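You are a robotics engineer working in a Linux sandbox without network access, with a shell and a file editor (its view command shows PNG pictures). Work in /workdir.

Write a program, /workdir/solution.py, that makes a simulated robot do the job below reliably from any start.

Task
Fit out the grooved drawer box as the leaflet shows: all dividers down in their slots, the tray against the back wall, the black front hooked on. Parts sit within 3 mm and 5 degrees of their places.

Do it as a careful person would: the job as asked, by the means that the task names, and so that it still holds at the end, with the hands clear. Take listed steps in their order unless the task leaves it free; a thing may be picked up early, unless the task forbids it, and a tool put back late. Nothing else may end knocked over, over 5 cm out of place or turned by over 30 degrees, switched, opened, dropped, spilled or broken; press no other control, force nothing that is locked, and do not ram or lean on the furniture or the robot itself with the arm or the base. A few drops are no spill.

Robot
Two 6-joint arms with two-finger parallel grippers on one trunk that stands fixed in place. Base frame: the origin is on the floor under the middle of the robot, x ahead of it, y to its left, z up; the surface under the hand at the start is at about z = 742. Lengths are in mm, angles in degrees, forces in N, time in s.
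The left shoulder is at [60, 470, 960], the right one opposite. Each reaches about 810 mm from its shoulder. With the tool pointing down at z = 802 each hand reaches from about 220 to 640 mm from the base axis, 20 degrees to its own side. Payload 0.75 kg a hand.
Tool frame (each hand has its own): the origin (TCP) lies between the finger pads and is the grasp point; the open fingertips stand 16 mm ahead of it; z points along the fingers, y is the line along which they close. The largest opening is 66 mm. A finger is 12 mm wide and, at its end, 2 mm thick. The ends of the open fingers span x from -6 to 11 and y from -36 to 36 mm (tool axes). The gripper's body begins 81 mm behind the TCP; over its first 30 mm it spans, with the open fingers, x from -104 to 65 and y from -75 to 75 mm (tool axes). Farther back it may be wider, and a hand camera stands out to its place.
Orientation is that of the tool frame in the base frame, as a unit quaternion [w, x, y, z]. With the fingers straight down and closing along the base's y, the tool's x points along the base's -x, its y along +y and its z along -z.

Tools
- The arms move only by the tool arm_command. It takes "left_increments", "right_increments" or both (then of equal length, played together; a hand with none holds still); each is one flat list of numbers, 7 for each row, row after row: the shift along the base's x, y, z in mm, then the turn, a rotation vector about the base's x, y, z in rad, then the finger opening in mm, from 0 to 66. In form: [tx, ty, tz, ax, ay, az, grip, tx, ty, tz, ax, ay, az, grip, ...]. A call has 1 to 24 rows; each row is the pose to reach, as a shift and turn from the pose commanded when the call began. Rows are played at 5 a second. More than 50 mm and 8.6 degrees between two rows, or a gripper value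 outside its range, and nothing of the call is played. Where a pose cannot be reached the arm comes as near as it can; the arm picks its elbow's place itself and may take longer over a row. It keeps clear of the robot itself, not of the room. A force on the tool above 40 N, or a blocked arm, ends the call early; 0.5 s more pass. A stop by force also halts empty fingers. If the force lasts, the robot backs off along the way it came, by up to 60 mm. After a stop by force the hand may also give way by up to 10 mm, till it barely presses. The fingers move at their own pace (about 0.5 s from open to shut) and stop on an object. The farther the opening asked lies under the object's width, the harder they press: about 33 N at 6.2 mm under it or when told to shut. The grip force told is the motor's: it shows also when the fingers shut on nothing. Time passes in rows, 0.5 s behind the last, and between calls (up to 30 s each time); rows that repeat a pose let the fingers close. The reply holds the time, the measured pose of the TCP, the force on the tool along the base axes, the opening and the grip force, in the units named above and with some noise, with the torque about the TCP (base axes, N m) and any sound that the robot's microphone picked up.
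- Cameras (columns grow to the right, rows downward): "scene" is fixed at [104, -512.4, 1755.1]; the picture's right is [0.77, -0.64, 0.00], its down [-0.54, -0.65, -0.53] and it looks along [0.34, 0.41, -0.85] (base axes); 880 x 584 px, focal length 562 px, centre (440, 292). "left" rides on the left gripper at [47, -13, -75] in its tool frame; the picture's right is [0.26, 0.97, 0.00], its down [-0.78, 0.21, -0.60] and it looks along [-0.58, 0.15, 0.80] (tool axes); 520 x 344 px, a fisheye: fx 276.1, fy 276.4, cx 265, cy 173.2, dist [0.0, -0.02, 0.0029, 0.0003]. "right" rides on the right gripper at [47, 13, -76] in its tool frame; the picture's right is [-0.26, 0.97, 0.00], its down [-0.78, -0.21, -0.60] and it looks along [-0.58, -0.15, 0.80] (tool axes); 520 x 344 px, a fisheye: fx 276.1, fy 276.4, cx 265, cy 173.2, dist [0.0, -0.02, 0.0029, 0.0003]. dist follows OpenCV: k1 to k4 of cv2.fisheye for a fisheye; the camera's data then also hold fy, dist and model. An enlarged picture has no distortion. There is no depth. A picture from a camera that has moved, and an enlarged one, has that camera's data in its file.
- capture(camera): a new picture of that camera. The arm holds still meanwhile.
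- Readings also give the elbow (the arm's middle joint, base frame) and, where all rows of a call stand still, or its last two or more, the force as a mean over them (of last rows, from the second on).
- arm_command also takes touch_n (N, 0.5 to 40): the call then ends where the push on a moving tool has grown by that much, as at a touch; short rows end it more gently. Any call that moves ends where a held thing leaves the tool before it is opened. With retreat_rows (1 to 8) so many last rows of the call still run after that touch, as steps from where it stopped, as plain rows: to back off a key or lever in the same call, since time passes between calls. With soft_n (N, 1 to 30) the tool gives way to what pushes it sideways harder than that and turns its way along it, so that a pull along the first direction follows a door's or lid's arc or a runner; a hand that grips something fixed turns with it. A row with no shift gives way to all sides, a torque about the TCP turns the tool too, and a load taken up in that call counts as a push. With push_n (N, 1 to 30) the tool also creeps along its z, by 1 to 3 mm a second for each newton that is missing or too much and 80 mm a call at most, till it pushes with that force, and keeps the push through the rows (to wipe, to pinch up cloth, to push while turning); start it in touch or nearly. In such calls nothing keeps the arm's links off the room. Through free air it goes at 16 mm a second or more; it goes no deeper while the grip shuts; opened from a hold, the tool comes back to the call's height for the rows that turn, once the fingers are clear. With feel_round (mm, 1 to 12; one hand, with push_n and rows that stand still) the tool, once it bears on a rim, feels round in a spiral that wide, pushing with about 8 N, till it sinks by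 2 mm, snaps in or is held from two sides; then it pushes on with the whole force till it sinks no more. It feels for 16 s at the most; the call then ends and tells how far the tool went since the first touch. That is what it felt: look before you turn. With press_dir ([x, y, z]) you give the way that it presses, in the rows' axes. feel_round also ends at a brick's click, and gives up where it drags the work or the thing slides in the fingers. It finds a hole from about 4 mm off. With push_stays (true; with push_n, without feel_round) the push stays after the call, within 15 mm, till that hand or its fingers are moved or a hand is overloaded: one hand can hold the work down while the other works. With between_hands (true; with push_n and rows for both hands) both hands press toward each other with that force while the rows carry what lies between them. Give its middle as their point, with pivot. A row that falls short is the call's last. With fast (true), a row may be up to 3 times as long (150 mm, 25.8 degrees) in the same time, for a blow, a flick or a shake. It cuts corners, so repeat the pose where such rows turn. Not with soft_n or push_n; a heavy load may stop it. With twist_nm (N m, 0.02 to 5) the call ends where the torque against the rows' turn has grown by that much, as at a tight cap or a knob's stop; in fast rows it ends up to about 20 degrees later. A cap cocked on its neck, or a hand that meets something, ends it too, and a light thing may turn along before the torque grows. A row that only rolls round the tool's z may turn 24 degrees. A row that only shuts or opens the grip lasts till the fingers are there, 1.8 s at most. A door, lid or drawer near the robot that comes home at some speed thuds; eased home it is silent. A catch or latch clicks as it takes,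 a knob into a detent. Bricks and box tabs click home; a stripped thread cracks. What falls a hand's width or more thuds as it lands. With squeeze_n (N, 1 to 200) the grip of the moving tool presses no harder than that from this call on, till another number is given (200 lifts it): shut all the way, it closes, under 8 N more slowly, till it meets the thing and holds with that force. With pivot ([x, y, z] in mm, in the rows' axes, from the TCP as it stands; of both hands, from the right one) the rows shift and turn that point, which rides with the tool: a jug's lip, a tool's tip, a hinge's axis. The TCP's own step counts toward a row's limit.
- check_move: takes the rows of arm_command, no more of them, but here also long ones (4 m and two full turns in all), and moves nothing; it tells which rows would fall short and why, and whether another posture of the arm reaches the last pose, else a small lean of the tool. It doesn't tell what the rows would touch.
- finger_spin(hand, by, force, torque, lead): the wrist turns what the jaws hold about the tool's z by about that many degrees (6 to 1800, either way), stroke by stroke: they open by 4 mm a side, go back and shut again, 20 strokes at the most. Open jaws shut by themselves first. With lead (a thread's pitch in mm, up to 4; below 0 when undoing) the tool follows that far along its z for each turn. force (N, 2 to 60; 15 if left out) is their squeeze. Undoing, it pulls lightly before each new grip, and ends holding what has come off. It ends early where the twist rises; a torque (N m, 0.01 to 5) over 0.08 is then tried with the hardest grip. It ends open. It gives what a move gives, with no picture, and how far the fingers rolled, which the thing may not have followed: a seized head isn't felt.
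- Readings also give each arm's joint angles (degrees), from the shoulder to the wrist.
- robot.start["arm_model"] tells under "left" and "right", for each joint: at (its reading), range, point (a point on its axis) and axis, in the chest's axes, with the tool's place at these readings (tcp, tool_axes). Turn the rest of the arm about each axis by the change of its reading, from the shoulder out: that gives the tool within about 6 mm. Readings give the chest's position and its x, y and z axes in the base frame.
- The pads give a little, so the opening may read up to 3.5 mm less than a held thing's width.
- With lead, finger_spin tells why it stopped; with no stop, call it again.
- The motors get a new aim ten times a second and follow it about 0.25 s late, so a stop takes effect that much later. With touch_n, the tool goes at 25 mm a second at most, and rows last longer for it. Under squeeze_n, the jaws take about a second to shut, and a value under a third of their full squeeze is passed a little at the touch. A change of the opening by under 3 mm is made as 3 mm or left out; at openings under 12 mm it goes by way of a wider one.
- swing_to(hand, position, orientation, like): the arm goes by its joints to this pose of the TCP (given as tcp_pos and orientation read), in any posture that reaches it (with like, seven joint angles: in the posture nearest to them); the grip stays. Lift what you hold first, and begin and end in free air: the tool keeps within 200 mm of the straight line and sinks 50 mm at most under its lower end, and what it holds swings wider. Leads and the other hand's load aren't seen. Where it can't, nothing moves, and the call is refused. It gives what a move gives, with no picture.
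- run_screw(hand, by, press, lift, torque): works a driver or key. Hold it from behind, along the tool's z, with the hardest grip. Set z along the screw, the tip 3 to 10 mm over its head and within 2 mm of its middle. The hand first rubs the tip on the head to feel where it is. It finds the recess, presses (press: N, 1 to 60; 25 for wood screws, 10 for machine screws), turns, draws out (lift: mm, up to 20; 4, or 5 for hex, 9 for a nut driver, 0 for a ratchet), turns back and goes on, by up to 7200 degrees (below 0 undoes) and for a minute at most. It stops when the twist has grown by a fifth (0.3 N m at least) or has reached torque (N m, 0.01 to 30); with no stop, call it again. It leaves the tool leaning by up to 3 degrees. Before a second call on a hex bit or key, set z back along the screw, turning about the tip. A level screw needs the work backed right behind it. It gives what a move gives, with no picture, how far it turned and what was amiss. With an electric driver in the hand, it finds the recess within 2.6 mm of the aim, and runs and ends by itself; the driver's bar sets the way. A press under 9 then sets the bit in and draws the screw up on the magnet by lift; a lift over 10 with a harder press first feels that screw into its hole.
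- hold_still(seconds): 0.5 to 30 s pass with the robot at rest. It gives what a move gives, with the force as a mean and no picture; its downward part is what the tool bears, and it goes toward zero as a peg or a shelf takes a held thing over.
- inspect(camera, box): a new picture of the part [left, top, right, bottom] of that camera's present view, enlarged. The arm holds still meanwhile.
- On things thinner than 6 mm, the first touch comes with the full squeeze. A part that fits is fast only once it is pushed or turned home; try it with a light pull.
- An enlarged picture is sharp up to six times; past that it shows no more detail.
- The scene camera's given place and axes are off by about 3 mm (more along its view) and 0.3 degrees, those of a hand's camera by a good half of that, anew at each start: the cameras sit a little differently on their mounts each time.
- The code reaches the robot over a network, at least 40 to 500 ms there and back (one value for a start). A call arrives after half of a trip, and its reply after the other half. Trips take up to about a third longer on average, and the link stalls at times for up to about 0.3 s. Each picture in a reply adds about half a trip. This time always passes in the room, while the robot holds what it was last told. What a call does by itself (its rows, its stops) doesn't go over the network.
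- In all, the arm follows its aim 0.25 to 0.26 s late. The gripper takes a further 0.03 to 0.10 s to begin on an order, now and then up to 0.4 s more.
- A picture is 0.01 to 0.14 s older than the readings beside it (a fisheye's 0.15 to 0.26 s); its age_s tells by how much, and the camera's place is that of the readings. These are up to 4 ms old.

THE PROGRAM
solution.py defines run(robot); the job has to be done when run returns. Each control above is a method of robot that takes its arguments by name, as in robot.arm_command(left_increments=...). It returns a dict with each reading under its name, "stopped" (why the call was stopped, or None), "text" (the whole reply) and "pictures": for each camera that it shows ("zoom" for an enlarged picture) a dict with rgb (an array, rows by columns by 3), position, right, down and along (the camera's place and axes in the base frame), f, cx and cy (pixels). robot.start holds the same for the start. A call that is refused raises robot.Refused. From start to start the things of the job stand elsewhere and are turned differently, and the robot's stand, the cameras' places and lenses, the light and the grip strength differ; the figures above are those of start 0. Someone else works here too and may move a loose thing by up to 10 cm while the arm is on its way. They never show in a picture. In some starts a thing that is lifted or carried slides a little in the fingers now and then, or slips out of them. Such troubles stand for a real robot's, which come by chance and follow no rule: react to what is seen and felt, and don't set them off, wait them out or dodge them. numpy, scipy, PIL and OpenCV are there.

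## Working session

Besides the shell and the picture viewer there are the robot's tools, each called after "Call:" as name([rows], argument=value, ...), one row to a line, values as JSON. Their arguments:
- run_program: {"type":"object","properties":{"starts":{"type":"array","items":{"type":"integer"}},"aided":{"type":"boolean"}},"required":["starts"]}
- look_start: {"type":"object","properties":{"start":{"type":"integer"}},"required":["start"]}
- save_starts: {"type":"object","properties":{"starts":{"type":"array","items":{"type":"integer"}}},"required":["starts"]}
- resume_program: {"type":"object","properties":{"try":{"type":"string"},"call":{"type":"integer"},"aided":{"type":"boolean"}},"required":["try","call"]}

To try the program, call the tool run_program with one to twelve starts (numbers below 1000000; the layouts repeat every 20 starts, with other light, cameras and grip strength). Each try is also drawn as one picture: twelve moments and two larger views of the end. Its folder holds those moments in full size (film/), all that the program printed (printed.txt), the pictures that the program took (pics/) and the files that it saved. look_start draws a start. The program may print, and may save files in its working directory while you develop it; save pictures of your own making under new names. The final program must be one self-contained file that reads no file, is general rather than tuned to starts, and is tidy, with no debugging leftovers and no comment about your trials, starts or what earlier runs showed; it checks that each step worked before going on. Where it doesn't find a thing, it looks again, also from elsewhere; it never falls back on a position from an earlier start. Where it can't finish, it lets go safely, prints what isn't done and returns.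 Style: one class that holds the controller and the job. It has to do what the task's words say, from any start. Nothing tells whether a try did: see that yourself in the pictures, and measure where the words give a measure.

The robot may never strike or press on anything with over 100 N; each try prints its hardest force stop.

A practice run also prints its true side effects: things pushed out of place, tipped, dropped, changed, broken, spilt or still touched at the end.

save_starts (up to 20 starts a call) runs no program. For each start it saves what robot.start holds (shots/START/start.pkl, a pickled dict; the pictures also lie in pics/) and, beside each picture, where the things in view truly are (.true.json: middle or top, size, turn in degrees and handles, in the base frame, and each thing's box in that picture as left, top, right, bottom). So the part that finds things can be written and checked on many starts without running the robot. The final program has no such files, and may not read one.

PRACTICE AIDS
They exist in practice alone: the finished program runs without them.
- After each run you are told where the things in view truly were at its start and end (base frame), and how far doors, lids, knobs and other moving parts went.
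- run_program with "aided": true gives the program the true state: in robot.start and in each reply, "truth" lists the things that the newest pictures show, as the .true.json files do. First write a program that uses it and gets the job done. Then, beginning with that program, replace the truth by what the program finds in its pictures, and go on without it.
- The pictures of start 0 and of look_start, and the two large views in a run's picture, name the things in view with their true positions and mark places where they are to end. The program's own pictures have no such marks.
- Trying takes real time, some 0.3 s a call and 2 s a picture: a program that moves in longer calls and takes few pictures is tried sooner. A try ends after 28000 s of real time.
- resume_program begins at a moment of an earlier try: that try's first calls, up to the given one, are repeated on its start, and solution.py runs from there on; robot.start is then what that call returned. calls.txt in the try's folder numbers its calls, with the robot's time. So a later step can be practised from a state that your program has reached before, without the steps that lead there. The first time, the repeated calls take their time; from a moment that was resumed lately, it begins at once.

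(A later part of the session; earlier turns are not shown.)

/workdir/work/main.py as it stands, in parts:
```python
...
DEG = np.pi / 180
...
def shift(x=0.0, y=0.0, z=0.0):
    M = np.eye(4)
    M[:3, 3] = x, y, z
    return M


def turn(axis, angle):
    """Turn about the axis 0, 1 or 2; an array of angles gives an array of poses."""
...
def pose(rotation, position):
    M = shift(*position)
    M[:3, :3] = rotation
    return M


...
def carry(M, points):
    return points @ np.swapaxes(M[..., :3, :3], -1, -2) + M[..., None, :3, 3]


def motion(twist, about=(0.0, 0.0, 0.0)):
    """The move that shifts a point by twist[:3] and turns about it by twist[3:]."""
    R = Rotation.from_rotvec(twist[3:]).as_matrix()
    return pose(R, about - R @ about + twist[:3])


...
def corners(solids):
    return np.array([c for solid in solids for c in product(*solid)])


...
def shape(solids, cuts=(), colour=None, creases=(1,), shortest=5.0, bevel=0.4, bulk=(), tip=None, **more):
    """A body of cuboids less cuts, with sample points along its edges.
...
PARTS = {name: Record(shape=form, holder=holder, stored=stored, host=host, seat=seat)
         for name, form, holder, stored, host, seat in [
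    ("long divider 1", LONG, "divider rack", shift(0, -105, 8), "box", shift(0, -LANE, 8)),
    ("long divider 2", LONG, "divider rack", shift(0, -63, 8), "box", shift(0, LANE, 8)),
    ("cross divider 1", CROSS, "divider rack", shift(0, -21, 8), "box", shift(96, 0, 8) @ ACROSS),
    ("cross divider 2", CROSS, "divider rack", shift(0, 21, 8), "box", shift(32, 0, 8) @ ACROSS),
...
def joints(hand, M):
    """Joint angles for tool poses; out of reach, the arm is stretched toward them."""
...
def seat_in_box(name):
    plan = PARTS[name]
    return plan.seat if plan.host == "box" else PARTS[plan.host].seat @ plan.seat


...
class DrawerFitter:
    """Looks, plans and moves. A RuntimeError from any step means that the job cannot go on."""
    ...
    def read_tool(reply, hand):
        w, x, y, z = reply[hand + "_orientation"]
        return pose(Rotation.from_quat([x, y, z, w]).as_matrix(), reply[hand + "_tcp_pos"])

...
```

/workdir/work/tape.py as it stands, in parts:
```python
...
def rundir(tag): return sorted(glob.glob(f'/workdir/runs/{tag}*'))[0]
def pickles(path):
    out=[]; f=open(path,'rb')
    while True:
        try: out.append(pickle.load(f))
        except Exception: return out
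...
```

```bash
cd /workdir/work; cat > chk2.py <<'EOF'
"""true offsets of the parts in the box frame; the box's yaw is refined from the parts"""
import sys,tape,re,numpy as np
from main import *
np.set_printoptions(precision=1,suppress=True,linewidth=200)
TN={'long':'long divider','cross':'cross divider','short':'short divider','tray':'top tray','tray d':'tray divider','front':'hook-on drawer front'}
for tag in sys.argv[1:]:
    run=tape.rundir(tag); calls=tape.pickles(run+'/calls.pkl'); last={}
    for name,kw,r in calls[-40:]:
        if isinstance(r,dict):
            now={}
            for t in r.get('truth') or []: now.setdefault(t['name'],[]).append(t)
            for k,v in now.items():
                if len(v)>=len(last.get(k,[])): last[k]=v
    if 'grooved drawer box' not in last: continue
    b=last['grooved drawer box'][0]
    if tag==sys.argv[1]: print(b, last['top tray'])
    B=shift(*b['centre'][:2],742)@turn(2,b['yaw']*DEG); out=[]
    for n,p in PARTS.items():
        k=TN['tray d' if n.startswith('tray d') else n.split()[0]]
        c=corners(p.shape.solids); c=carry(B@seat_in_box(n),(c.min(0)+c.max(0))[None]/2)[0]
        e=min([np.array(t['centre'])-c for t in last.get(k,[])],key=np.linalg.norm,default=np.zeros(3)*np.nan)
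        out.append(e@B[:3,:3])
    print(tag,*out[2:3],*out[6:])
EOF
python3 chk2.py 025_start104 025_start116 025_start119 025_start124 025_start136 025_start139 023_start86 023_start107 023_start108 023_start109 023_start114; grep -n "ends tray " ../runs/025_start124/log.txt | head -30
```

```text
{'name': 'grooved drawer box', 'centre': [415.0, -50.0, 784.0], 'size': [344.0, 244.0, 85.0], 'yaw': 161.0, 'tilt': 0, 'foot_top_z': [742.0, 827.0]} [{'name': 'top tray', 'centre': [317.0, -15.0, 807.0], 'size': [110.0, 217.0, 30.0], 'yaw': -19.0, 'tilt': 0, 'foot_top_z': [792.0, 822.0]}]
025_start104 [-0.5 -1.   0. ] [-0.9 -1.2  0. ] [-0. -2.  0.] [-0.3 -1.9  0. ] [-0.7  0.1 -0.5]
025_start116 [ 0.5 -0.2  0. ] [0.4 1.3 0. ] [-0.8  1.7  0. ] [0.5 0.8 0. ] [ 0.7 -0.7 -0.5]
025_start119 [ 0.1 -0.   0. ] [ 0.3 -0.1  0. ] [ 0.1 -0.4  0. ] [-0.4 -0.   0. ] [ 0.2  0.9 -0.5]
025_start124 [ 0.5 -0.6  0. ] [ 0.3 -1.8  0. ] [ 0.3 -3.   0. ] [ 0.  -2.9  0. ] [ 0.2  0.4 -0.5]
025_start136 [-0.6  0.6  0. ] [-0.3 -0.8  0. ] [-0.3 -1.3  0. ] [-1.1 -1.5  0. ] [ 0.9 -1.7 -0.5]
025_start139 [-1.1  0.8  0. ] [-1.1  1.6  0. ] [-1.3  1.4  0. ] [0.1 2.1 0. ] [-0.4 -1.2 -0.5]
023_start86 [-0.2  1.3  0. ] [-0.3  0.1  0. ] [ 0.6 -0.8  0. ] [ 0.3 -0.6  0. ] [ 0.2  0.4 -0.5]
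023_start107 [-0.5  0.7  0. ] [-0.6 -0.3  0. ] [-1.5 -0.5  0. ] [-1.5 -0.8  0. ] [-0.1 -1.8 -0.5]
023_start108 [ 0.1 -0.3  0. ] [ 0.6 -0.4  0. ] [ 1.  -0.6  0. ] [ 0.3 -0.2  0. ] [ 1.2 -0.7 -0.5]
023_start109 [0.4 1.1 0. ] [-0.6  1.9  0. ] [-0.3  2.1  0. ] [-0.1  2.8  0. ] [ 0.4 -0.1 -0.5]
023_start114 [1.3 0.2 0. ] [0.4 1.7 0. ] [0.8 1.7 0. ] [0.9 1.5 0. ] [ 0.8 -1.3 -0.5]
666:    [624] ends tray [ 0.1 -5.2 64.5] [ 0.1 -5.1 66. ] roll -0.8 grip [  0.3 -51.    9.9] p-0.3 r0.7 y-0.0 F[0.3, -0.5, -2.4]
672:    [629] ends tray [-0.7 -6.2 45.5] [-0.7 -5.3 45.1] roll -0.2 grip [  0.4 -51.    9.9] p-0.4 r0.7 y-0.1 F[1.2, 1.9, -1.3]
684:    [638] ends tray [-0.1 -4.8 29.1] [-0.1 -4.8 28.6] roll -0.0 grip [  0.4 -50.9  10. ] p-0.4 r0.8 y-0.0 F[-4.2, -5.9, -3.5]
690:    [643] ends tray [ 0.7 -4.9 24. ] [ 0.7 -4.9 24.1] roll -0.1 grip [  0.3 -50.8   9.8] p-0.3 r0.7 y-0.0 F[-3.8, -5.0, -2.5]
696:    [648] ends tray [ 0.7 -5.4  8.7] [ 0.7 -5.3  9.9] roll -0.2 grip [  0.4 -50.7   9.8] p-0.5 r0.7 y0.0 F[3.8, 6.4, -1.3]
702:    [653] ends tray [ 1.4 -4.9  0.1] [ 1.4 -4.7  0.3] roll 0.3 grip [  0.3 -50.8   9.9] p-0.5 r0.5 y-0.1 F[-3.1, -4.4, -2.0]
708:    [658] ends tray [-0.4  0.   0.6] [-0.4 -0.   0.1] roll -0.0 grip [  0.5 -50.7  10.2] p-0.4 r0.4 y0.1 F[-1.2, -3.9, -4.4]
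713:    [664] ends tray [-0.2 -0.1  0. ] [-0.2 -0.1 -0. ] roll 0.0 grip [  1.  -48.2  79.9] p-0.3 r0.4 y0.3 F[7.7, 9.8, 0.2]
741:    [696] ends tray divider 1 [ 1.5  2.4 50.8] [ 1.5  2.8 51.8] roll 0.6 grip [12.2  0.1 11.4] p-10.1 r-0.1 y0.1 F[0.1, 1.2, -0.4]
748:    [700] ends tray divider 1 [ 0.5  1.8 30.4] [ 0.5  1.8 30.9] roll 0.7 grip [12.4 -0.1 11.5] p-10.0 r-0.1 y0.0 F[3.3, 6.6, -1.4]
759:    [707] ends tray divider 1 [ 0.8  2.2 30.3] [ 0.8  1.9 31.4] roll 0.4 grip [12.2 -0.2 11.7] p-10.2 r-0.1 y-0.2 F[1.9, 3.5, -0.2]
771:    [714] ends tray divider 1 [ 0.3 -0.3 24.5] [ 0.3 -0.8 25. ] roll -0.3 grip [12.2 -0.2 11.4] p-10.5 r-0.3 y-0.3 F[-1.2, -3.3, 6.7]
782:    [722] ends tray divider 1 [ 1.4 -0.5 26.4] [ 1.4  0.1 26.5] roll 0.1 grip [12.  -0.1 11.5] p-10.6 r-0.2 y-0.3 F[0.4, 3.2, -1.3]
790:    [728] ends tray divider 1 [ 0.1 -0.3 36.3] [ 0.1 -0.3 35.9] roll -0.4 grip [12.4 -0.2 12. ] p-10.5 r-0.2 y-0.3 F[0.2, -0.3, -1.2]
801:    [735] ends tray divider 1 [-0.2 -0.2 18.6] [-0.2 -0.  17.5] roll 0.1 grip [12.2 -0.2 11.3] p-9.9 r-0.2 y-0.2 F[3.3, 5.7, -1.2]
808:    [739] ends tray divider 1 [ 0.3 -0.3 -0.2] [ 0.3 -0.8  0.5] roll 0.0 grip [12.2 -0.2 11.6] p-10.3 r-0.2 y-0.2 F[-2.7, -5.1, 2.9]
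814:    [744] ends tray divider 1 [ 0.3 -0.2 -0.3] [ 0.3 -0.7  0.3] roll 0.0 grip [11.9 -1.6 79.5] p-10.3 r-0.2 y-0.3 F[0.8, -0.2, -2.3]
840:    [768] ends tray divider 2 [ 1.2 -0.1 50.8] [ 1.2 -0.2 51.4] roll 0.6 grip [-0.7 -0.2 12.9] p-0.3 r-0.1 y0.3 F[0.5, 2.1, -0.7]
847:    [772] ends tray divider 2 [-0.   0.7 35.9] [-0.   0.8 35.7] roll 0.4 grip [-0.6 -0.3 12.8] p-0.2 r-0.1 y0.3 F[-7.1, -13.7, -0.4]
858:    [778] ends tray divider 2 [-0.  -0.3 17.9] [-0.  -0.6 17.7] roll 0.2 grip [-0.4 -0.3 12.8] p0.0 r-0.2 y0.2 F[-6.1, -12.6, 0.1]
865:    [782] ends tray divider 2 [ 0.1 -0.2  0.1] [ 0.1 -0.4 -0.4] roll 0.1 grip [-0.4 -0.3 12.9] p0.3 r-0.2 y0.2 F[3.3, 6.4, 4.0]
871:    [787] ends tray divider 2 [ 0.2 -0.8  0.7] [ 0.2 -0.5  0.4] roll 0.3 grip [-0.3  0.9 71.9] p0.4 r0.5 y0.3 F[7.9, 14.3, -0.7]
1059:    [955] ends tray [ 1.4 -0.3 -0.1] [ 1.4 -0.4 -0.1] roll -0.0 grip [   2.4 -284.6  115.1] p24.9 r-0.2 y0.4 F[8.6, 5.3, -0.4]
```

```bash
cd /workdir/work; cat tr.py; L=../runs/025_start124/log.txt; awk '/place front/{p=1} p' $L | grep -v "^    #" | cut -c1-170
```

```text
"""python3 tr.py RUN from to [name]: truth and readings along calls"""
import sys,tape,numpy as np
calls=tape.pickles(tape.rundir(sys.argv[1])+'/calls.pkl'); base=calls[0][1].get('base',0); key=sys.argv[4] if len(sys.argv)>4 else None
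for n in range(int(sys.argv[2]),min(int(sys.argv[3])+1,len(calls)+base)):
    name,kw,r=calls[n-base]
    if not isinstance(r,dict): print(n,name,r); continue
    s=f'{n} {name[:7]}'
    if 'left_tcp_pos' in r: s+=f" t{r['clock']:.0f}"+''.join(f" {h[0].upper()}{np.round(r[h+'_tcp_pos']).astype(int)} o{r[h+'_opening']} F{np.round(r[h+'_ft_force']).astype(int)}" for h in ('left','right') if name!='arm_command' or h+'_increments' in kw)+(f" {r['stopped']}" if r['stopped'] else '')
    if key: s+=' '+str([(t['centre'],t['yaw'],t['tilt']) for t in r.get('truth') or [] if key in t['name']])
    print(s)
[787 t1649] place front
[787 t1649] pick front
[788 t1652] travel right [ 484. -309.  950.] True
      side front 18.4
      side front 23.4
    [798] settle True [-1.3  1.2  0.3] [ 0.22 -0.   -0.08] F[3.1, 0.8, 0.5]
    [799] settle True [-1.  -0.4 -0.2] [ 0.01  0.01 -0.  ] F[-4.4, -2.0, -0.4]
    [800] jaws right 18.9 20.8N
   pick -> right 0.7s
[801 t1681] insert front right
[801 t1681] travel right [ 587. -121.  899.]
      route lack 20 rows 46 gaps 42 11@43 13
      route lack 18 rows 36 gaps 10 10@0 13
[804 t1691] anchor right
[807 t1702] watch left front False
[807 t1702] travel left [360.  -5. 996.]
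      side front 36.9
    [816] ends front [ -0.7 -12.2  41.4] [ -1.4 -11.4  55.2] roll -0.4 grip [ 0.5  0.4 88. ] p24.1 r0.5 y0.1 F[5.6, 2.6, -4.6]
[816 t1722] hover front right (0, 0.0)
    [821] ends front [-2.7 -1.  30.3] [-2.7 -0.4 29.4] roll -0.0 grip [ 0.6  0.4 87.8] p24.0 r0.5 y0.1 F[-4.2, -2.1, -3.5]
[821 t1727] hover front right (0.0, 0.0)
    [826] ends front [-0.7 -0.2 29.5] [-0.7 -0.1 29. ] roll -0.0 grip [ 0.6  0.4 87.8] p24.0 r0.6 y0.1 F[1.6, -0.3, -4.0]
[826 t1732] pass_level front right 19 (0.0, 0.0)
      [827] run-up [-0.4 -1.  23.8] [-0.4 -0.6 23.7]
      [828] run-up [-2.4 -0.2 20.5] [-2.4  0.  19.1]
      [829] run-up [-2.3 -0.8 18. ] [-2.3 -0.6 17.3]
      [830] run-up [-1.5 -1.1 23.7] [-1.5 -0.9 22.8]
      [831] run-up [ 2.4 -2.1 24. ] [ 2.4 -2.4 24.1]
      [832] run-up [-0.4 -0.6 20. ] [-0.4 -0.6 20. ]
      [833] read [-2.4  0.2 12. ] [-2.4  0.2 11.3]
    [837] ends front [-2.2 -0.1 11.9] [-2.2 -0.1 12.1] roll 0.0 grip [ 0.6  0.4 88.1] p23.7 r0.6 y0.1 F[-11.1, -6.6, -4.9]
      [838] read [ 1.6 -0.5  8.9] [ 1.6 -0.2 10.2]
    [842] ends front [ 1.8 -0.4  9. ] [ 1.8 -0.2 10.4] roll -0.5 grip [ 0.5  0.4 87.5] p23.5 r0.6 y0.2 F[1.6, 1.1, -2.2]
[843 t1758] pass_level front right 10.406000370110107 (0, 0.0)
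      [844] run-up [-1.2  0.3 12.3] [-1.2  0.1 12.1]
      [845] run-up [-0.9  0.2 13.8] [-0.9 -0.2 13.2]
      [846] run-up [ 1.2 -1.5 16.9] [ 1.2 -1.8 17.8]
      [847] run-up [ 0.2 -1.1 17.5] [ 0.2 -1.3 17.8]
      [848] run-up [-1.9  0.1 12. ] [-1.9  0.7 11.7]
      [849] run-up [-0.4 -1.4 15.4] [-0.4 -1.1 15.4]
      [850] run-up [-2.8  0.2  9.1] [-2.8  0.3  8.4]
      [851] run-up [-0.5  0.3 12.5] [-0.5  0.  12.3]
      [852] read [ 1.7 -0.7  7.1] [ 1.7 -0.4  7.9]
    [856] ends front [ 1.9 -0.6  5.5] [ 1.8 -0.1  8.3] roll -0.1 grip [ 0.5  0.5 88. ] p22.6 r0.6 y0.2 F[-10.1, -7.2, -4.0]
      [857] read [ 0.8 -0.4  3.8] [ 0.8 -0.4  4.3]
    [861] ends front [ 0.8 -0.4  3.9] [ 0.8 -0.2  4.4] roll -0.3 grip [ 0.5  0.5 87.8] p22.6 r0.7 y0.2 F[-3.3, -2.4, -2.4]
      [862] read [ 1.8 -0.3  5.8] [ 1.8 -1.   6.9]
    [866] ends front [ 1.8 -0.6  6.5] [ 1.8 -0.8  6.9] roll -0.0 grip [ 0.6  0.4 87.9] p22.9 r0.6 y0.2 F[-15.1, -8.4, -3.3]
[867 t1793] watch left front True
[867 t1793] travel left [ 318. -104.  953.]
    [875] ends front [ 0.6 -0.3  9.2] [ 0.6 -0.2  9.1] roll -0.1 grip [ 0.5  0.4 88. ] p22.8 r0.6 y0.2 F[3.5, 2.4, -5.0]
[876 t1808] pass_level front right 9.206304900810125 (0.5, 0.0)
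      [877] run-up [-0.6 -0.1 10.6] [-0.6  0.2  9.7]
      [878] run-up [ 0.5 -0.  11.2] [ 0.5  0.1 11. ]
      [879] read [ 2.6 -0.4  7. ] [ 2.6 -0.7  8.5]
    [883] ends front [ 3.  -0.6  6.6] [ 3.  -0.8  9. ] roll -0.2 grip [ 0.5  0.4 87.8] p22.5 r0.7 y0.2 F[-4.8, -3.2, -3.7]
[884 t1820] pass_level front right 8.988211202088905 (np.float64(0.09999999999999998), 0.0)
      [885] run-up [ 0.7 -0.3 13.6] [ 0.7 -0.  14. ]
      [886] run-up [-0.6 -0.2 11.8] [-0.6 -0.8 11.4]
      [887] run-up [-0.2 -0.1 13.4] [-0.2  0.2 13.6]
      [888] read [ 2.1 -0.6  6.1] [ 2.1 -0.6  7.5]
    [892] ends front [ 2.3 -0.4  5.7] [ 2.3 -0.3  7.5] roll -0.1 grip [ 0.3  0.4 87.7] p22.3 r0.8 y0.3 F[5.6, 2.7, -2.5]
[893 t1834] watch left front True
[893 t1834] travel left [ 365. -105. 1001.]
    [900] ends front [-0.8  0.   7.5] [-0.8 -0.   7.3] roll -0.2 grip [ 0.2  0.3 87.9] p22.2 r0.7 y0.3 F[8.2, 3.9, -5.2]
[901 t1846] pass_level front right 7.5422426481935645 (0, 0.0)
      [902] run-up [ 0.6 -0.6 15.6] [ 0.6 -0.5 15.7]
      [903] run-up [-1.1  0.1 13. ] [-1.1 -0.2 12.8]
      [904] run-up [ 0.8  0.3 11.1] [ 0.8  0.1 11.7]
      [905] run-up [ 1.   0.2 13.4] [ 1.   0.4 13.8]
      [906] run-up [ 0.6  0.3 13.9] [ 0.6  0.4 13.9]
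      [907] read [ 1.7 -0.5  3.3] [ 1.7 -0.7  4.4]
    [911] ends front [ 1.7 -0.6  3.9] [ 1.7 -0.4  4.1] roll 0.1 grip [ 0.3  0.3 87.9] p22.5 r0.5 y0.3 F[-9.1, -4.8, -3.5]
      [912] read [ 3.  -1.1  2.6] [ 3. -1.  5.]
    [916] ends front [ 2.3 -1.   3.8] [ 2.3 -1.   4. ] roll 0.1 grip [ 0.4  0.3 87.9] p23.4 r0.3 y0.2 F[9.3, 4.8, -1.6]
[917 t1869] pass_level front right 3.9890074648860434 (0, 0.0)
      [918] run-up [-0.9  0.6  4.5] [-0.9  0.3  3.9]
      [919] run-up [0.2 0.4 4.2] [ 0.2 -0.   4.2]
      [920] read [ 2.4 -0.9  3.1] [ 2.4 -1.3  5. ]
    [924] ends front [ 3.  -1.1  3.8] [ 3.  -1.1  4. ] roll -0.2 grip [ 0.4  0.3 88.2] p24.0 r0.2 y0.2 F[13.1, 7.4, 1.4]
[925 t1881] watch left front True
[925 t1881] travel left [351.   0. 955.]
    [933] ends front [-1.   0.1  3.9] [-1.   0.3  3.3] roll 0.2 grip [ 0.4  0.3 88.4] p24.0 r0.2 y0.1 F[2.8, 1.4, -6.0]
[934 t1897] pass_level front right 3.869496014707636 (0.5, 0.0)
      [935] run-up [ 0.1 -0.   4.4] [0.1 0.4 4.2]
      [936] read [ 0.6 -0.6 -0.4] [ 0.6 -0.8  0.1]
    [940] ends front [ 0.8 -0.7 -0.3] [ 0.8 -1.1 -0.2] roll -0.1 grip [ 0.4  0.4 88.5] p24.1 r0.2 y0.2 F[12.6, 6.3, -1.4]
      [942] read [ 0.8 -0.7 -0.3] [ 0.8 -1.1 -0.2]
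    [946] ends front [ 0.7 -0.9 -0.2] [ 0.7 -1.1 -0.2] roll 0.2 grip [  2.7   3.  158.7] p24.6 r-0.1 y0.4 F[19.0, 10.0, -0.7]
   insert -> None 21.7s
[946 t1912] review 
[946 t1912] watch left tray False
[946 t1912] travel left [458.  89. 946.]
    [955] ends tray [ 1.4 -0.3 -0.1] [ 1.4 -0.4 -0.1] roll -0.0 grip [   2.4 -284.6  115.1] p24.9 r-0.2 y0.4 F[8.6, 5.3, -0.4]
[955 t1936] watch left front False
[955 t1936] travel left [ 375.  -97. 1002.]
    [963] ends front [ 0.7 -0.9 -0.1] [ 0.7 -1.1 -0.2] roll 0.2 grip [  3.    3.3 165.5] p25.1 r-0.4 y0.2 F[4.6, 2.5, -0.2]
[963 t1951] travel left [  95.  875. 1020.]
[967 t1974] travel right [ 262. -564. 1020.]
  box: [405.2 -51.5 742.2] yaw 160.5 tilt 0.1 in None side 27
  tray: [307.1 -15.2 792.3] yaw 70.5 tilt 0.1 in box side 0
  divider rack: [485.  350.6 740.1] yaw -9.5 tilt 0.2 in None side 0
  front holder: [ 475.5 -309.1  740. ] yaw -179.5 tilt 0.1 in None side 0
  small holder: [ 338.  -411.5  740. ] yaw 0.0 tilt 0.2 in None side 0
  long divider 1: [416.9 -16.5 750.3] yaw 160.4 tilt 0.2 in box side -0
  long divider 2: [393.5 -87.1 750.2] yaw 160.5 tilt 0.1 in box side -0
  cross divider 1: [314.5 -20.6 750.5] yaw -109.5 tilt 0.1 in box side 0
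  cross divider 2: [375.  -42.2 750.2] yaw -109.6 tilt 0.2 in box side 0
  short divider 1: [449.4 -24.8 750. ] yaw 70.3 tilt 0.1 in box side 25
  short divider 2: [ 482.7 -122.   750.1] yaw -109.4 tilt 0.1 in box side 25
  tray divider 1: [295.3 -47.6 796.4] yaw 160.2 tilt 0.4 in tray side -0
  tray divider 2: [318.9  18.4 796.8] yaw 160.6 tilt 0.4 in tray side -0
  front: [ 577.2 -111.8  743.6] yaw 70.4 tilt 0.4 in box side 37
  left offsets [ 0.69  0.06  0.28 -2.26  2.55  0.28] sag [-0.03  1.1   0.52  0.12 -0.14  0.16] fric [0.16 0.69 0.38 0.37 0.23 0.34]
  right offsets [ 0.47  0.37  0.07 -1.72  1.46 -0.13] sag [-0.1   2.    0.67 -0.37 -0.2  -0.24] fric [0.27 0.55 0.14 0.21 0.12 0.14]
  mat 369.9223146143731 leaflet [757.  44. 805.] [100. 216.  65.]
```

```bash
cd /workdir/work; L=../runs/025_start116/log.txt; awk '/place cross divider 1/{p=1} /place cross divider 2/{p=0} p' $L | grep -v "^    #" | cut -c1-170
```

```text
[242 t475] place cross divider 1
[242 t475] pick cross divider 1
[243 t478] travel left [511. 343. 882.] True
    [252] settle True [1.6 0.2 1.7] [-0.24 -0.23  0.07] F[2.4, -0.5, -1.4]
    [254] settle True [-0.4  0.5  0.9] [-0.11  0.18  0.22] F[-5.6, 1.7, -2.1]
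    [255] jaws left 5.0 23.1N
   pick -> left 1.1s
[256 t503] insert cross divider 1 left
[256 t503] travel left [310.  37. 897.]
[258 t511] watch right cross divider 1 False
[258 t511] travel right [  90.  -80. 1082.]
    [267] ends cross divider 1 [  2.7  -0.4 110. ] [  2.7  -1.  109.5] roll 0.5 grip [-0.7  0.1 22.8] p0.3 r-0.3 y0.2 F[0.6, -1.6, -1.7]
[267 t536] hover cross divider 1 left (0, 0.0)
    [271] ends cross divider 1 [-0.1 -0.3 87.6] [-0.1 -1.1 87.4] roll -0.1 grip [-0.7  0.1 22.9] p0.3 r-0.2 y0.1 F[-2.0, 2.4, -2.2]
[271 t540] watch right cross divider 1 True
[271 t540] travel right [463. -69. 994.]
    [280] ends cross divider 1 [ 1.1  0.5 89.3] [ 1.1 -1.  89.7] roll -0.1 grip [-0.6  0.  22.8] p0.3 r-0.1 y0.1 F[-0.3, 0.1, -0.6]
[280 t566] hover cross divider 1 left (0.0, 0.0)
[280 t566] pass_level cross divider 1 left 77 (0.0, 0.0)
      [281] run-up [ 1.1 -0.1 80.5] [ 1.1  0.2 80.8]
      [282] run-up [ 0.2 -0.5 80.6] [ 0.2 -0.  81.2]
      [283] read [ 0.4  0.1 69.7] [ 0.4 -0.2 70.3]
    [286] ends cross divider 1 [ 1.6 -0.2 65.7] [ 1.4 -0.5 75.4] roll -0.2 grip [-0.5  0.1 22.5] p-2.0 r-0.1 y0.1 F[-1.7, 3.2, -2.4]
[287 t576] watch right cross divider 1 True
[287 t576] travel right [  63.   32. 1052.]
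    [296] ends cross divider 1 [ 0.7  0.5 79.2] [ 0.7  0.4 79.8] roll 0.3 grip [-0.5  0.1 22.4] p-2.0 r-0.1 y0.1 F[-0.5, 1.1, -1.0]
[297 t604] hover cross divider 1 left (np.float64(-0.4), 0.0)
[297 t604] pass_level cross divider 1 left 77 (np.float64(-0.4), 0.0)
      [298] run-up [ 0.5  0.6 81.6] [ 0.5  0.5 81.6]
      [299] run-up [ 0.1  0.4 80.9] [ 0.1  0.3 81.4]
      [300] run-up [-0.9 -0.4 81.2] [-0.9 -0.1 80.4]
      [301] read [-0.5 -0.2 69.2] [-0.5  0.1 68.8]
    [304] ends cross divider 1 [ 0.   0.4 68.8] [ 0.  -1.3 70.8] roll 0.2 grip [ 0.3  0.7 21.2] p-2.2 r-0.3 y-0.4 F[4.5, -8.8, -0.3]
      [305] read [ 0.1 -0.4 64.3] [ 0.1 -1.1 64.3]
    [308] ends cross divider 1 [ 0.8 -0.  63.6] [ 0.8  0.6 62.9] roll 0.1 grip [-0.2  0.2 22.4] p-2.0 r-0.3 y-0.1 F[-0.4, -0.5, -1.3]
      [309] read [-1.4  0.2 47.7] [-1.4 -0.3 46.6]
    [312] ends cross divider 1 [-0.8  0.7 46.8] [-0.8 -0.2 46.8] roll -0.0 grip [ 0.   0.1 22.6] p-2.0 r-0.2 y-0.0 F[3.4, -5.6, -1.6]
      [313] read [-1.2  0.2 31.1] [-1.2  0.1 30. ]
    [316] ends cross divider 1 [ 0.   0.6 30.4] [ 0.   0.1 30.6] roll -0.0 grip [ 0.1  0.1 22.8] p-2.1 r-0.2 y-0.0 F[4.2, -8.2, -1.6]
      [317] read [-0.8 -0.3 15.1] [-0.8 -0.2 14.5]
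    [320] ends cross divider 1 [-0.5 -0.3 15.1] [-0.5 -0.1 15.3] roll 0.1 grip [ 0.1  0.1 22.6] p-2.2 r-0.3 y-0.1 F[-0.4, 1.4, -2.5]
      [321] read [ 0.2  0.2 -0.5] [0.2 0.1 0.3]
    [324] ends cross divider 1 [ 0.3  0.2 -0. ] [0.3 0.1 0.2] roll 0.1 grip [ 0.   0.1 22.4] p-2.1 r-0.3 y-0.1 F[-0.6, 0.1, -0.8]
[324 t635] watch right cross divider 1 True
[324 t635] travel right [ 191.  -48. 1051.]
    [331] ends cross divider 1 [-3.5  1.   0. ] [-3.5  1.3  0.5] roll 0.9 grip [ 4.  -0.2 22.7] p-2.0 r-1.0 y0.1 F[-0.3, -0.1, -0.5]
      [333] read [-3.5  1.   0. ] [-3.5  1.3  0.5]
    [335] ends cross divider 1 [-3.5  1.1  0.5] [-3.5  1.3 -0.7] roll 0.9 grip [ 3.8  1.3 92.3] p-1.5 r-1.0 y0.4 F[3.7, -8.4, -0.7]
[335 t656] watch right cross divider 1 True
[335 t656] travel right [ 425. -187.  964.]
    [343] ends cross divider 1 [-3.4  1.2 -0.4] [-3.4  1.3 -0.8] roll 0.7 grip [ 3.9  1.  94.7] p-1.7 r-0.8 y0.2 F[-1.3, 1.8, -0.2]
   insert -> None 20.9s
[343 t673] pick cross divider 1
[344 t677] travel left [309.  41. 884.] True
    [352] settle True [-1.1 -0.3  0.3] [-0.03 -0.04 -0.17] F[-1.0, 0.2, -1.7]
    [353] settle True [ 0.3 -0.3  0.5] [-0.14 -0.14 -0.09] F[0.5, -0.2, -2.0]
    [354] jaws left 5.0 22.8N
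   pick -> left 1.5s
[354 t691] insert cross divider 1 left
[354 t691] watch right cross divider 1 False
[354 t691] travel right [ 115.   34. 1021.]
    [362] ends cross divider 1 [-0.2  1.5 -0.7] [-0.2  1.   0.3] roll 0.4 grip [-4.3 -0.  24.3] p0.1 r0.3 y-0.1 F[0.4, -0.5, -0.5]
      [364] read [-0.2  1.5 -0.7] [-0.2  1.   0.3]
    [367] ends cross divider 1 [-0.2 -2.5 -0.8] [-0.2 -1.9 -1.3] roll -4.9 grip [-5.1 -5.4 95.6] p0.4 r5.5 y0.5 F[-1.7, 3.0, -1.9]
[367 t718] watch right cross divider 1 True
[367 t718] travel right [ 478.  -80. 1012.]
    [375] ends cross divider 1 [-0.3 -2.9  0. ] [-0.3 -2.9  0. ] roll -4.7 grip [-3.6 -4.2 96.7] p0.4 r5.4 y0.3 F[-0.4, -0.3, -0.3]
   insert -> None 6.9s
[375 t738] pick cross divider 1
[376 t742] travel left [318.  38. 884.] True
    [385] settle True [-0.7 -0.9  0.9] [-0.29 -0.   -0.34] F[1.0, -3.2, -1.5]
    [386] settle True [ 0.1  0.6 -0. ] [-0.13 -0.15 -0.08] F[0.4, -0.7, -2.1]
    [387] jaws left 5.2 22.9N
   pick -> left 1.2s
[387 t761] insert cross divider 1 left
[387 t761] watch right cross divider 1 False
[387 t761] travel right [ 142.  -66. 1022.]
    [395] ends cross divider 1 [ 1.7 -2.4 -6.1] [ 1.7 -2.9 -5.4] roll -4.0 grip [-2.3  0.3 29. ] p-0.2 r-0.6 y0.0 F[-1.0, 2.9, 0.4]
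      [397] read [ 1.7 -2.4 -6.1] [ 1.7 -2.9 -5.4]
    [400] ends cross divider 1 [ 1.3 -2.1 -1.4] [ 1.3 -2.2 -1.2] roll -3.7 grip [-1.9 -4.3 95.9] p0.0 r-0.7 y0.0 F[-2.0, 3.6, -1.5]
[400 t790] watch right cross divider 1 True
[400 t790] travel right [ 479.  -80. 1012.]
    [408] ends cross divider 1 [ 1.2 -1.4  0.3] [ 1.2 -1.5  0.4] roll -0.7 grip [-1.2  0.5 95.7] p0.2 r-3.6 y-0.0 F[-0.2, 0.9, -1.5]
   insert -> None 7.6s
```

```bash
cd /workdir/work; cat > j1.py <<'EOF'
"""commanded minus read joints along calls: python3 j1.py RUN hand from to"""
import sys,tape,numpy as np
from main import *
np.set_printoptions(precision=2,suppress=True,linewidth=200,sign='+',floatmode='fixed')
calls=tape.pickles(tape.rundir(sys.argv[1])+'/calls.pkl'); h=sys.argv[2]; cmd=None; q0=None
for n,(name,kw,r) in enumerate(calls):
    if not isinstance(r,dict) or h+'_tcp_pos' not in r: continue
    q=joints(h,DrawerFitter.read_tool(r,h))
    if name=='swing_to' and kw['hand']==h:
        w,x,y,z=kw['orientation']; cmd=pose(Rotation.from_quat([x,y,z,w]).as_matrix(),kw['position'])
    if name=='arm_command' and h+'_increments' in kw and cmd is not None:
        rows=np.reshape(kw[h+'_increments'],(-1,7)); P=[motion(row[:6],cmd[:3,3])@cmd for row in rows]; cmd=P[-1]
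        if int(sys.argv[3])<=n<=int(sys.argv[4]):
            Q=joints(h,np.array(P))
            print(n,len(rows),'moved',np.degrees(q-q0)[[0,1,2,4]],'q-cmd',np.degrees(q-Q[-1])[[0,1,2,4]],'q-cmd[-3]',np.degrees(q-Q[max(0,len(Q)-3)])[[0,1,2,4]],'F',np.round(r[h+'_ft_force']).astype(int),'q',np.degrees(q)[[1,2,4]].round())
    q0=q
EOF
python3 j1.py 025_start124 right 788 945
```

```text
788 3 moved [+0.03 -0.15 +0.28 -0.28] q-cmd [+0.07 +1.69 +0.67 -0.38] q-cmd[-3] [+0.07 +1.69 +0.67 -0.38] F [ +9 +17  +0] q [+47.00 +50.00 +82.00]
789 24 moved [-19.03  -0.54  -0.76 +13.44] q-cmd [+0.12 +1.86 +1.33 -1.06] q-cmd[-3] [-1.53 +1.77 +1.23 +0.17] F [+13 +12  -2] q [+46.00 +50.00 +95.00]
790 24 moved [-19.89  -1.30  -1.37 +15.03] q-cmd [+0.03 +1.58 +1.22 -0.80] q-cmd[-3] [-1.62 +1.49 +1.11 +0.43] F [+15  +7  -2] q [ +45.00  +48.00 +110.00]
791 11 moved [-5.74 -0.16 -0.54 +4.64] q-cmd [-0.10 +1.11 +0.63 -0.19] q-cmd[-3] [+0.06 +1.71 +1.04 -0.48] F [+16  +4  +1] q [ +45.00  +48.00 +115.00]
795 3 moved [+0.00 -0.03 +0.06 -0.03] q-cmd [-0.09 +1.01 +0.77 -0.23] q-cmd[-3] [-0.09 +1.01 +0.77 -0.23] F [+12  +4  +1] q [ +44.00  +48.00 +115.00]
796 7 moved [ +0.34  +1.46  +8.17 -10.06] q-cmd [+0.15 +0.30 +1.24 -0.52] q-cmd[-3] [-0.01 -0.30 +0.83 -0.23] F [+2 +1 +0] q [ +46.00  +56.00 +105.00]
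799 9 moved [-0.10 +2.29 +2.47 -4.62] q-cmd [+0.03 +0.38 +1.38 -0.46] q-cmd[-3] [+0.17 -0.28 +1.02 -0.23] F [-4 -2 +0] q [ +48.00  +58.00 +100.00]
800 3 moved [+0.01 -0.00 -0.02 +0.02] q-cmd [+0.04 +0.38 +1.36 -0.44] q-cmd[-3] [+0.04 +0.38 +1.36 -0.44] F [+4 +1 -1] q [ +48.00  +58.00 +100.00]
801 11 moved [-0.02 -2.13 -5.33 +8.24] q-cmd [+0.05 +1.99 +0.70 -0.53] q-cmd[-3] [+0.05 +2.65 +1.05 -0.77] F [+19  +6  -4] q [ +46.00  +53.00 +109.00]
802 24 moved [ -0.07  -3.67 -13.67 +16.35] q-cmd [ -5.41  +1.23  +5.93 +22.24] q-cmd[-3] [ -4.70  +0.55  +5.58 +18.57] F [ +7  +3 -10] q [ +42.00  +39.00 +125.00]
803 24 moved [ -4.07  +1.41 +18.04 -40.33] q-cmd [-13.96  -3.43  +8.07 +24.80] q-cmd[-3] [-13.96  -3.43  +8.07 +24.80] F [ +8  -2 +18] q [+44.00 +57.00 +85.00]
804 1 moved [+0.06 -0.35 +0.60 -0.41] q-cmd [-13.89  -3.06  +9.00 +24.11] q-cmd[-3] [-13.89  -3.06  +9.00 +24.11] F [+12  +0 +12] q [+44.00 +58.00 +84.00]
806 24 moved [+10.28  +2.46 -19.39  -5.24] q-cmd [-0.13 +0.61 +1.46 +0.42] q-cmd[-3] [+1.03 +1.10 +0.58 -1.35] F [-19  -9  -7] q [+46.00 +39.00 +79.00]
807 15 moved [ +3.51  +2.62 +11.91 -19.22] q-cmd [+0.01 +1.94 +1.32 +0.00] q-cmd[-3] [+0.01 +1.23 +0.99 +0.28] F [+5 +2 -4] q [+48.00 +51.00 +60.00]
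817 6 moved [+2.08 +2.76 -3.40 +3.78] q-cmd [-0.13 +1.44 +0.80 +0.24] q-cmd[-3] [-0.27 +0.72 +1.12 -0.04] F [-5 -4 -3] q [+51.00 +48.00 +63.00]
822 4 moved [+0.17 +0.25 -0.30 -0.03] q-cmd [+0.02 +1.57 +0.59 +0.34] q-cmd[-3] [-0.14 +0.85 +0.59 +0.57] F [-12  -7  -5] q [+51.00 +47.00 +63.00]
827 7 moved [+0.03 +0.05 +0.98 -1.34] q-cmd [+0.04 +0.57 +0.77 +0.08] q-cmd[-3] [+0.04 +0.69 +1.01 -0.27] F [+2 +1 +1] q [+51.00 +48.00 +62.00]
828 7 moved [-0.09 +0.39 -0.10 +0.41] q-cmd [-0.05 +0.88 +0.76 +0.40] q-cmd[-3] [-0.05 +1.01 +1.00 +0.05] F [-13  -7  -2] q [+52.00 +48.00 +62.00]
829 7 moved [-0.10 +0.04 +0.40 -0.57] q-cmd [-0.15 +0.99 +1.20 -0.12] q-cmd[-3] [-0.15 +1.11 +1.45 -0.46] F [-3 -2 -2] q [+52.00 +48.00 +62.00]
830 7 moved [+0.08 -0.10 -0.91 +0.90] q-cmd [-0.10 +0.96 +0.58 +0.61] q-cmd[-3] [-0.10 +1.09 +0.82 +0.26] F [-4 -4 -1] q [+51.00 +48.00 +63.00]
831 7 moved [+0.16 +0.58 -1.19 +0.06] q-cmd [+0.05 +1.57 -0.74 +0.90] q-cmd[-3] [+0.05 +1.70 -0.50 +0.55] F [+3 +1 -1] q [+52.00 +46.00 +63.00]
832 7 moved [-0.16 -0.47 +1.70 -0.84] q-cmd [-0.10 +1.50 -0.12 +0.34] q-cmd[-3] [-0.10 +1.63 +0.12 -0.01] F [+6 +3 -1] q [+52.00 +48.00 +62.00]
833 8 moved [-0.03 +0.11 +1.33 -1.16] q-cmd [-0.14 +1.61 +0.50 +0.43] q-cmd[-3] [-0.14 +1.03 +0.21 +0.71] F [-13  -8  -5] q [+52.00 +49.00 +61.00]
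838 6 moved [+0.28 +0.26 +0.06 -1.08] q-cmd [+0.07 +1.31 +0.53 -0.31] q-cmd[-3] [-0.11 +0.72 +0.82 -0.03] F [+3 +1 -3] q [+52.00 +49.00 +60.00]
843 4 moved [-0.18 -0.03 -0.56 +1.58] q-cmd [-0.12 +1.78 +0.41 +0.42] q-cmd[-3] [+0.06 +1.19 +0.70 +0.14] F [-2 -2 -3] q [+52.00 +49.00 +62.00]
844 7 moved [+0.01 +0.00 -0.00 -0.20] q-cmd [-0.11 +1.31 +0.28 +0.23] q-cmd[-3] [-0.11 +1.45 +0.50 -0.11] F [+1 +0 -1] q [+52.00 +49.00 +61.00]
845 7 moved [+0.10 -0.05 -0.21 +0.16] q-cmd [-0.03 +1.24 +0.32 +0.29] q-cmd[-3] [-0.03 +1.38 +0.54 -0.05] F [+4 +2 +0] q [+52.00 +48.00 +62.00]
846 7 moved [-0.05 -0.02 -0.58 +0.06] q-cmd [-0.08 +1.19 -0.15 +0.30] q-cmd[-3] [-0.08 +1.33 +0.06 -0.04] F [+1 +0 +0] q [+52.00 +48.00 +62.00]
847 7 moved [-0.06 +0.10 -0.30 +0.56] q-cmd [-0.14 +1.26 -0.55 +0.83] q-cmd[-3] [-0.14 +1.39 -0.33 +0.49] F [+1 +0 +0] q [+52.00 +48.00 +62.00]
848 7 moved [-0.06 +0.01 +1.06 -0.58] q-cmd [-0.20 +1.26 +0.20 +0.47] q-cmd[-3] [-0.20 +1.40 +0.42 +0.13] F [-5 -3 -1] q [+52.00 +49.00 +62.00]
849 7 moved [+0.06 +0.01 -0.69 +0.25] q-cmd [-0.17 +1.27 -0.27 +0.69] q-cmd[-3] [-0.17 +1.41 -0.05 +0.35] F [+0 +0 +0] q [+52.00 +48.00 +62.00]
850 7 moved [-0.07 +0.09 +1.07 -0.62] q-cmd [-0.26 +1.36 +0.72 +0.12] q-cmd[-3] [-0.26 +1.50 +0.94 -0.22] F [-11  -6  -4] q [+52.00 +49.00 +61.00]
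851 7 moved [+0.19 -0.15 -0.38 +0.06] q-cmd [-0.11 +1.24 +0.86 -0.04] q-cmd[-3] [-0.11 +1.38 +1.08 -0.38] F [+9 +5 -2] q [+52.00 +49.00 +61.00]
852 8 moved [+0.02 +0.60 -0.10 -0.76] q-cmd [-0.09 +1.72 +0.20 +0.45] q-cmd[-3] [-0.09 +1.11 +0.04 +0.61] F [+2 +0 -3] q [+53.00 +48.00 +61.00]
857 6 moved [+0.19 +0.44 -0.54 +0.46] q-cmd [-0.09 +1.43 +0.53 +0.41] q-cmd[-3] [-0.34 +0.81 +0.70 +0.41] F [-4 -3 -3] q [+53.00 +48.00 +61.00]
862 6 moved [-0.05 +0.01 -0.37 +0.22] q-cmd [-0.11 +1.37 +0.27 +0.55] q-cmd[-3] [+0.14 +0.75 +0.11 +0.71] F [-17  -9  -3] q [+53.00 +47.00 +62.00]
867 4 moved [+0.00 -0.14 +0.05 +0.41] q-cmd [-0.11 +2.13 +0.58 +0.17] q-cmd[-3] [-0.11 +2.75 +0.42 +0.01] F [-1 -2 -7] q [+53.00 +47.00 +62.00]
876 4 moved [-0.01 -0.01 +0.04 -0.02] q-cmd [-0.11 +1.93 +0.73 +0.02] q-cmd[-3] [-0.11 +1.93 +0.57 +0.02] F [+16  +8  -4] q [+53.00 +47.00 +62.00]
877 7 moved [-0.03 +0.05 -0.37 +0.67] q-cmd [-0.14 +1.58 +0.54 +0.30] q-cmd[-3] [-0.14 +1.71 +0.77 -0.04] F [+6 +3 -3] q [+53.00 +47.00 +63.00]
878 7 moved [+0.02 -0.07 +0.01 -0.17] q-cmd [-0.13 +1.62 +0.53 +0.16] q-cmd[-3] [-0.13 +1.75 +0.76 -0.18] F [+9 +4 -2] q [+53.00 +47.00 +63.00]
879 8 moved [-0.02 +0.14 +0.54 -1.19] q-cmd [-0.15 +1.68 +0.25 +0.40] q-cmd[-3] [-0.15 +1.14 +0.07 +0.56] F [-5 -3 -3] q [+53.00 +47.00 +61.00]
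884 5 moved [+0.10 -0.18 -0.66 +1.24] q-cmd [-0.06 +1.92 +0.76 -0.17] q-cmd[-3] [-0.06 +2.46 +0.94 -0.33] F [+15  +9  -4] q [+53.00 +47.00 +63.00]
885 7 moved [-0.13 +0.16 -0.64 +0.81] q-cmd [-0.19 +1.65 +0.11 +0.53] q-cmd[-3] [-0.19 +1.78 +0.34 +0.18] F [+10  +4  -1] q [+53.00 +46.00 +64.00]
886 7 moved [+0.04 -0.13 +0.59 -0.45] q-cmd [-0.16 +1.58 +0.48 +0.19] q-cmd[-3] [-0.16 +1.72 +0.71 -0.15] F [+10  +5  -2] q [+53.00 +47.00 +63.00]
887 7 moved [-0.04 -0.13 -0.05 +0.16] q-cmd [-0.20 +1.48 +0.47 +0.31] q-cmd[-3] [-0.20 +1.61 +0.70 -0.04] F [-13  -8  -4] q [+53.00 +47.00 +63.00]
888 8 moved [+0.04 +0.50 +0.43 -1.34] q-cmd [-0.17 +1.78 +0.14 +0.40] q-cmd[-3] [-0.17 +1.26 -0.06 +0.60] F [+9 +5 -2] q [+53.00 +47.00 +62.00]
893 5 moved [+0.04 -0.03 -0.11 +0.72] q-cmd [-0.13 +2.16 +0.97 -0.27] q-cmd[-3] [-0.13 +2.67 +1.17 -0.46] F [+17  +8  -6] q [+53.00 +47.00 +63.00]
901 4 moved [-0.14 -0.10 -0.05 +0.14] q-cmd [-0.25 +1.62 +1.17 -0.14] q-cmd[-3] [-0.25 +1.11 +1.37 -0.34] F [-5 -3 -6] q [+53.00 +47.00 +63.00]
902 7 moved [+0.11 +0.16 -1.61 +1.43] q-cmd [-0.14 +1.49 -0.29 +0.94] q-cmd[-3] [-0.14 +1.62 -0.06 +0.59] F [+6 +3 -1] q [+53.00 +45.00 +64.00]
903 7 moved [-0.02 -0.29 +1.06 -0.65] q-cmd [-0.17 +1.18 +0.35 +0.64] q-cmd[-3] [-0.16 +1.31 +0.58 +0.30] F [-6 -4 -2] q [+53.00 +47.00 +64.00]
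904 7 moved [+0.13 +0.06 +0.24 -0.65] q-cmd [-0.04 +1.13 +0.71 -0.01] q-cmd[-3] [-0.04 +1.26 +0.94 -0.35] F [-6 -3 -3] q [+53.00 +47.00 +63.00]
905 7 moved [-0.02 +0.12 -0.66 +0.68] q-cmd [-0.06 +1.15 +0.35 +0.30] q-cmd[-3] [-0.06 +1.28 +0.58 -0.04] F [+6 +3 -1] q [+53.00 +46.00 +64.00]
906 7 moved [+0.02 -0.03 -0.05 +0.15] q-cmd [-0.02 +1.07 +0.27 +0.46] q-cmd[-3] [-0.02 +1.20 +0.50 +0.12] F [-10  -6  -1] q [+53.00 +46.00 +64.00]
907 8 moved [-0.10 +0.64 +0.84 -1.70] q-cmd [-0.11 +1.62 +0.25 +0.21] q-cmd[-3] [-0.11 +0.96 +0.07 +0.44] F [-2 -2 -3] q [+54.00 +47.00 +62.00]
912 6 moved [-0.08 -0.45 +1.12 -1.35] q-cmd [-0.18 +1.57 +0.18 +0.06] q-cmd[-3] [-0.18 +2.23 -0.00 +0.28] F [+11  +5  +0] q [+53.00 +48.00 +61.00]
917 5 moved [-0.07 -0.59 +1.74 -1.00] q-cmd [-0.14 +2.14 +0.99 -0.45] q-cmd[-3] [-0.14 +2.80 +0.80 -0.23] F [+10  +6  -6] q [+52.00 +50.00 +60.00]
918 7 moved [-0.02 -0.07 -0.59 +0.86] q-cmd [-0.16 +1.54 +0.37 +0.38] q-cmd[-3] [-0.16 +1.69 +0.57 +0.04] F [+5 +2 -2] q [+52.00 +49.00 +61.00]
919 7 moved [+0.08 -0.11 +0.25 -0.51] q-cmd [-0.35 +1.56 +0.63 -0.13] q-cmd[-3] [-0.35 +1.71 +0.83 -0.46] F [+16  +8  +0] q [+52.00 +49.00 +60.00]
920 8 moved [-0.03 -0.09 +0.38 -1.01] q-cmd [-0.11 +1.36 +0.38 +0.01] q-cmd[-3] [-0.11 +0.79 +0.24 +0.18] F [+17  +8  +4] q [+52.00 +50.00 +59.00]
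925 5 moved [-0.28 -0.37 +1.31 -0.30] q-cmd [-0.26 +2.32 +0.94 -0.30] q-cmd[-3] [+0.01 +2.89 +0.80 -0.30] F [+1 +0 -8] q [+52.00 +51.00 +59.00]
934 4 moved [+0.04 -0.04 +0.07 -0.26] q-cmd [-0.14 +1.90 +0.74 -0.05] q-cmd[-3] [-0.41 +1.90 +0.88 +0.13] F [+12  +7  -4] q [+52.00 +51.00 +59.00]
935 7 moved [+0.06 -0.02 -0.08 +0.07] q-cmd [-0.08 +1.56 +0.81 -0.32] q-cmd[-3] [-0.08 +1.71 +1.01 -0.65] F [+10  +6  -2] q [+51.00 +51.00 +59.00]
936 8 moved [-0.09 +0.32 +0.34 -0.83] q-cmd [-0.17 +1.70 +0.54 +0.06] q-cmd[-3] [-0.17 +1.15 +0.40 +0.18] F [+12  +5  +1] q [+52.00 +51.00 +58.00]
941 3 moved [+0.18 -0.07 +0.15 -0.33] q-cmd [+0.03 +1.58 +0.77 -0.34] q-cmd[-3] [+0.03 +1.58 +0.77 -0.34] F [+4 +2 -3] q [+52.00 +52.00 +58.00]
942 11 moved [+0.05 -3.18 -7.35 +9.94] q-cmd [-0.03 +1.98 +0.83 -0.41] q-cmd[-3] [-0.03 +2.53 +0.97 -0.54] F [+21 +12  +1] q [+49.00 +44.00 +68.00]
```

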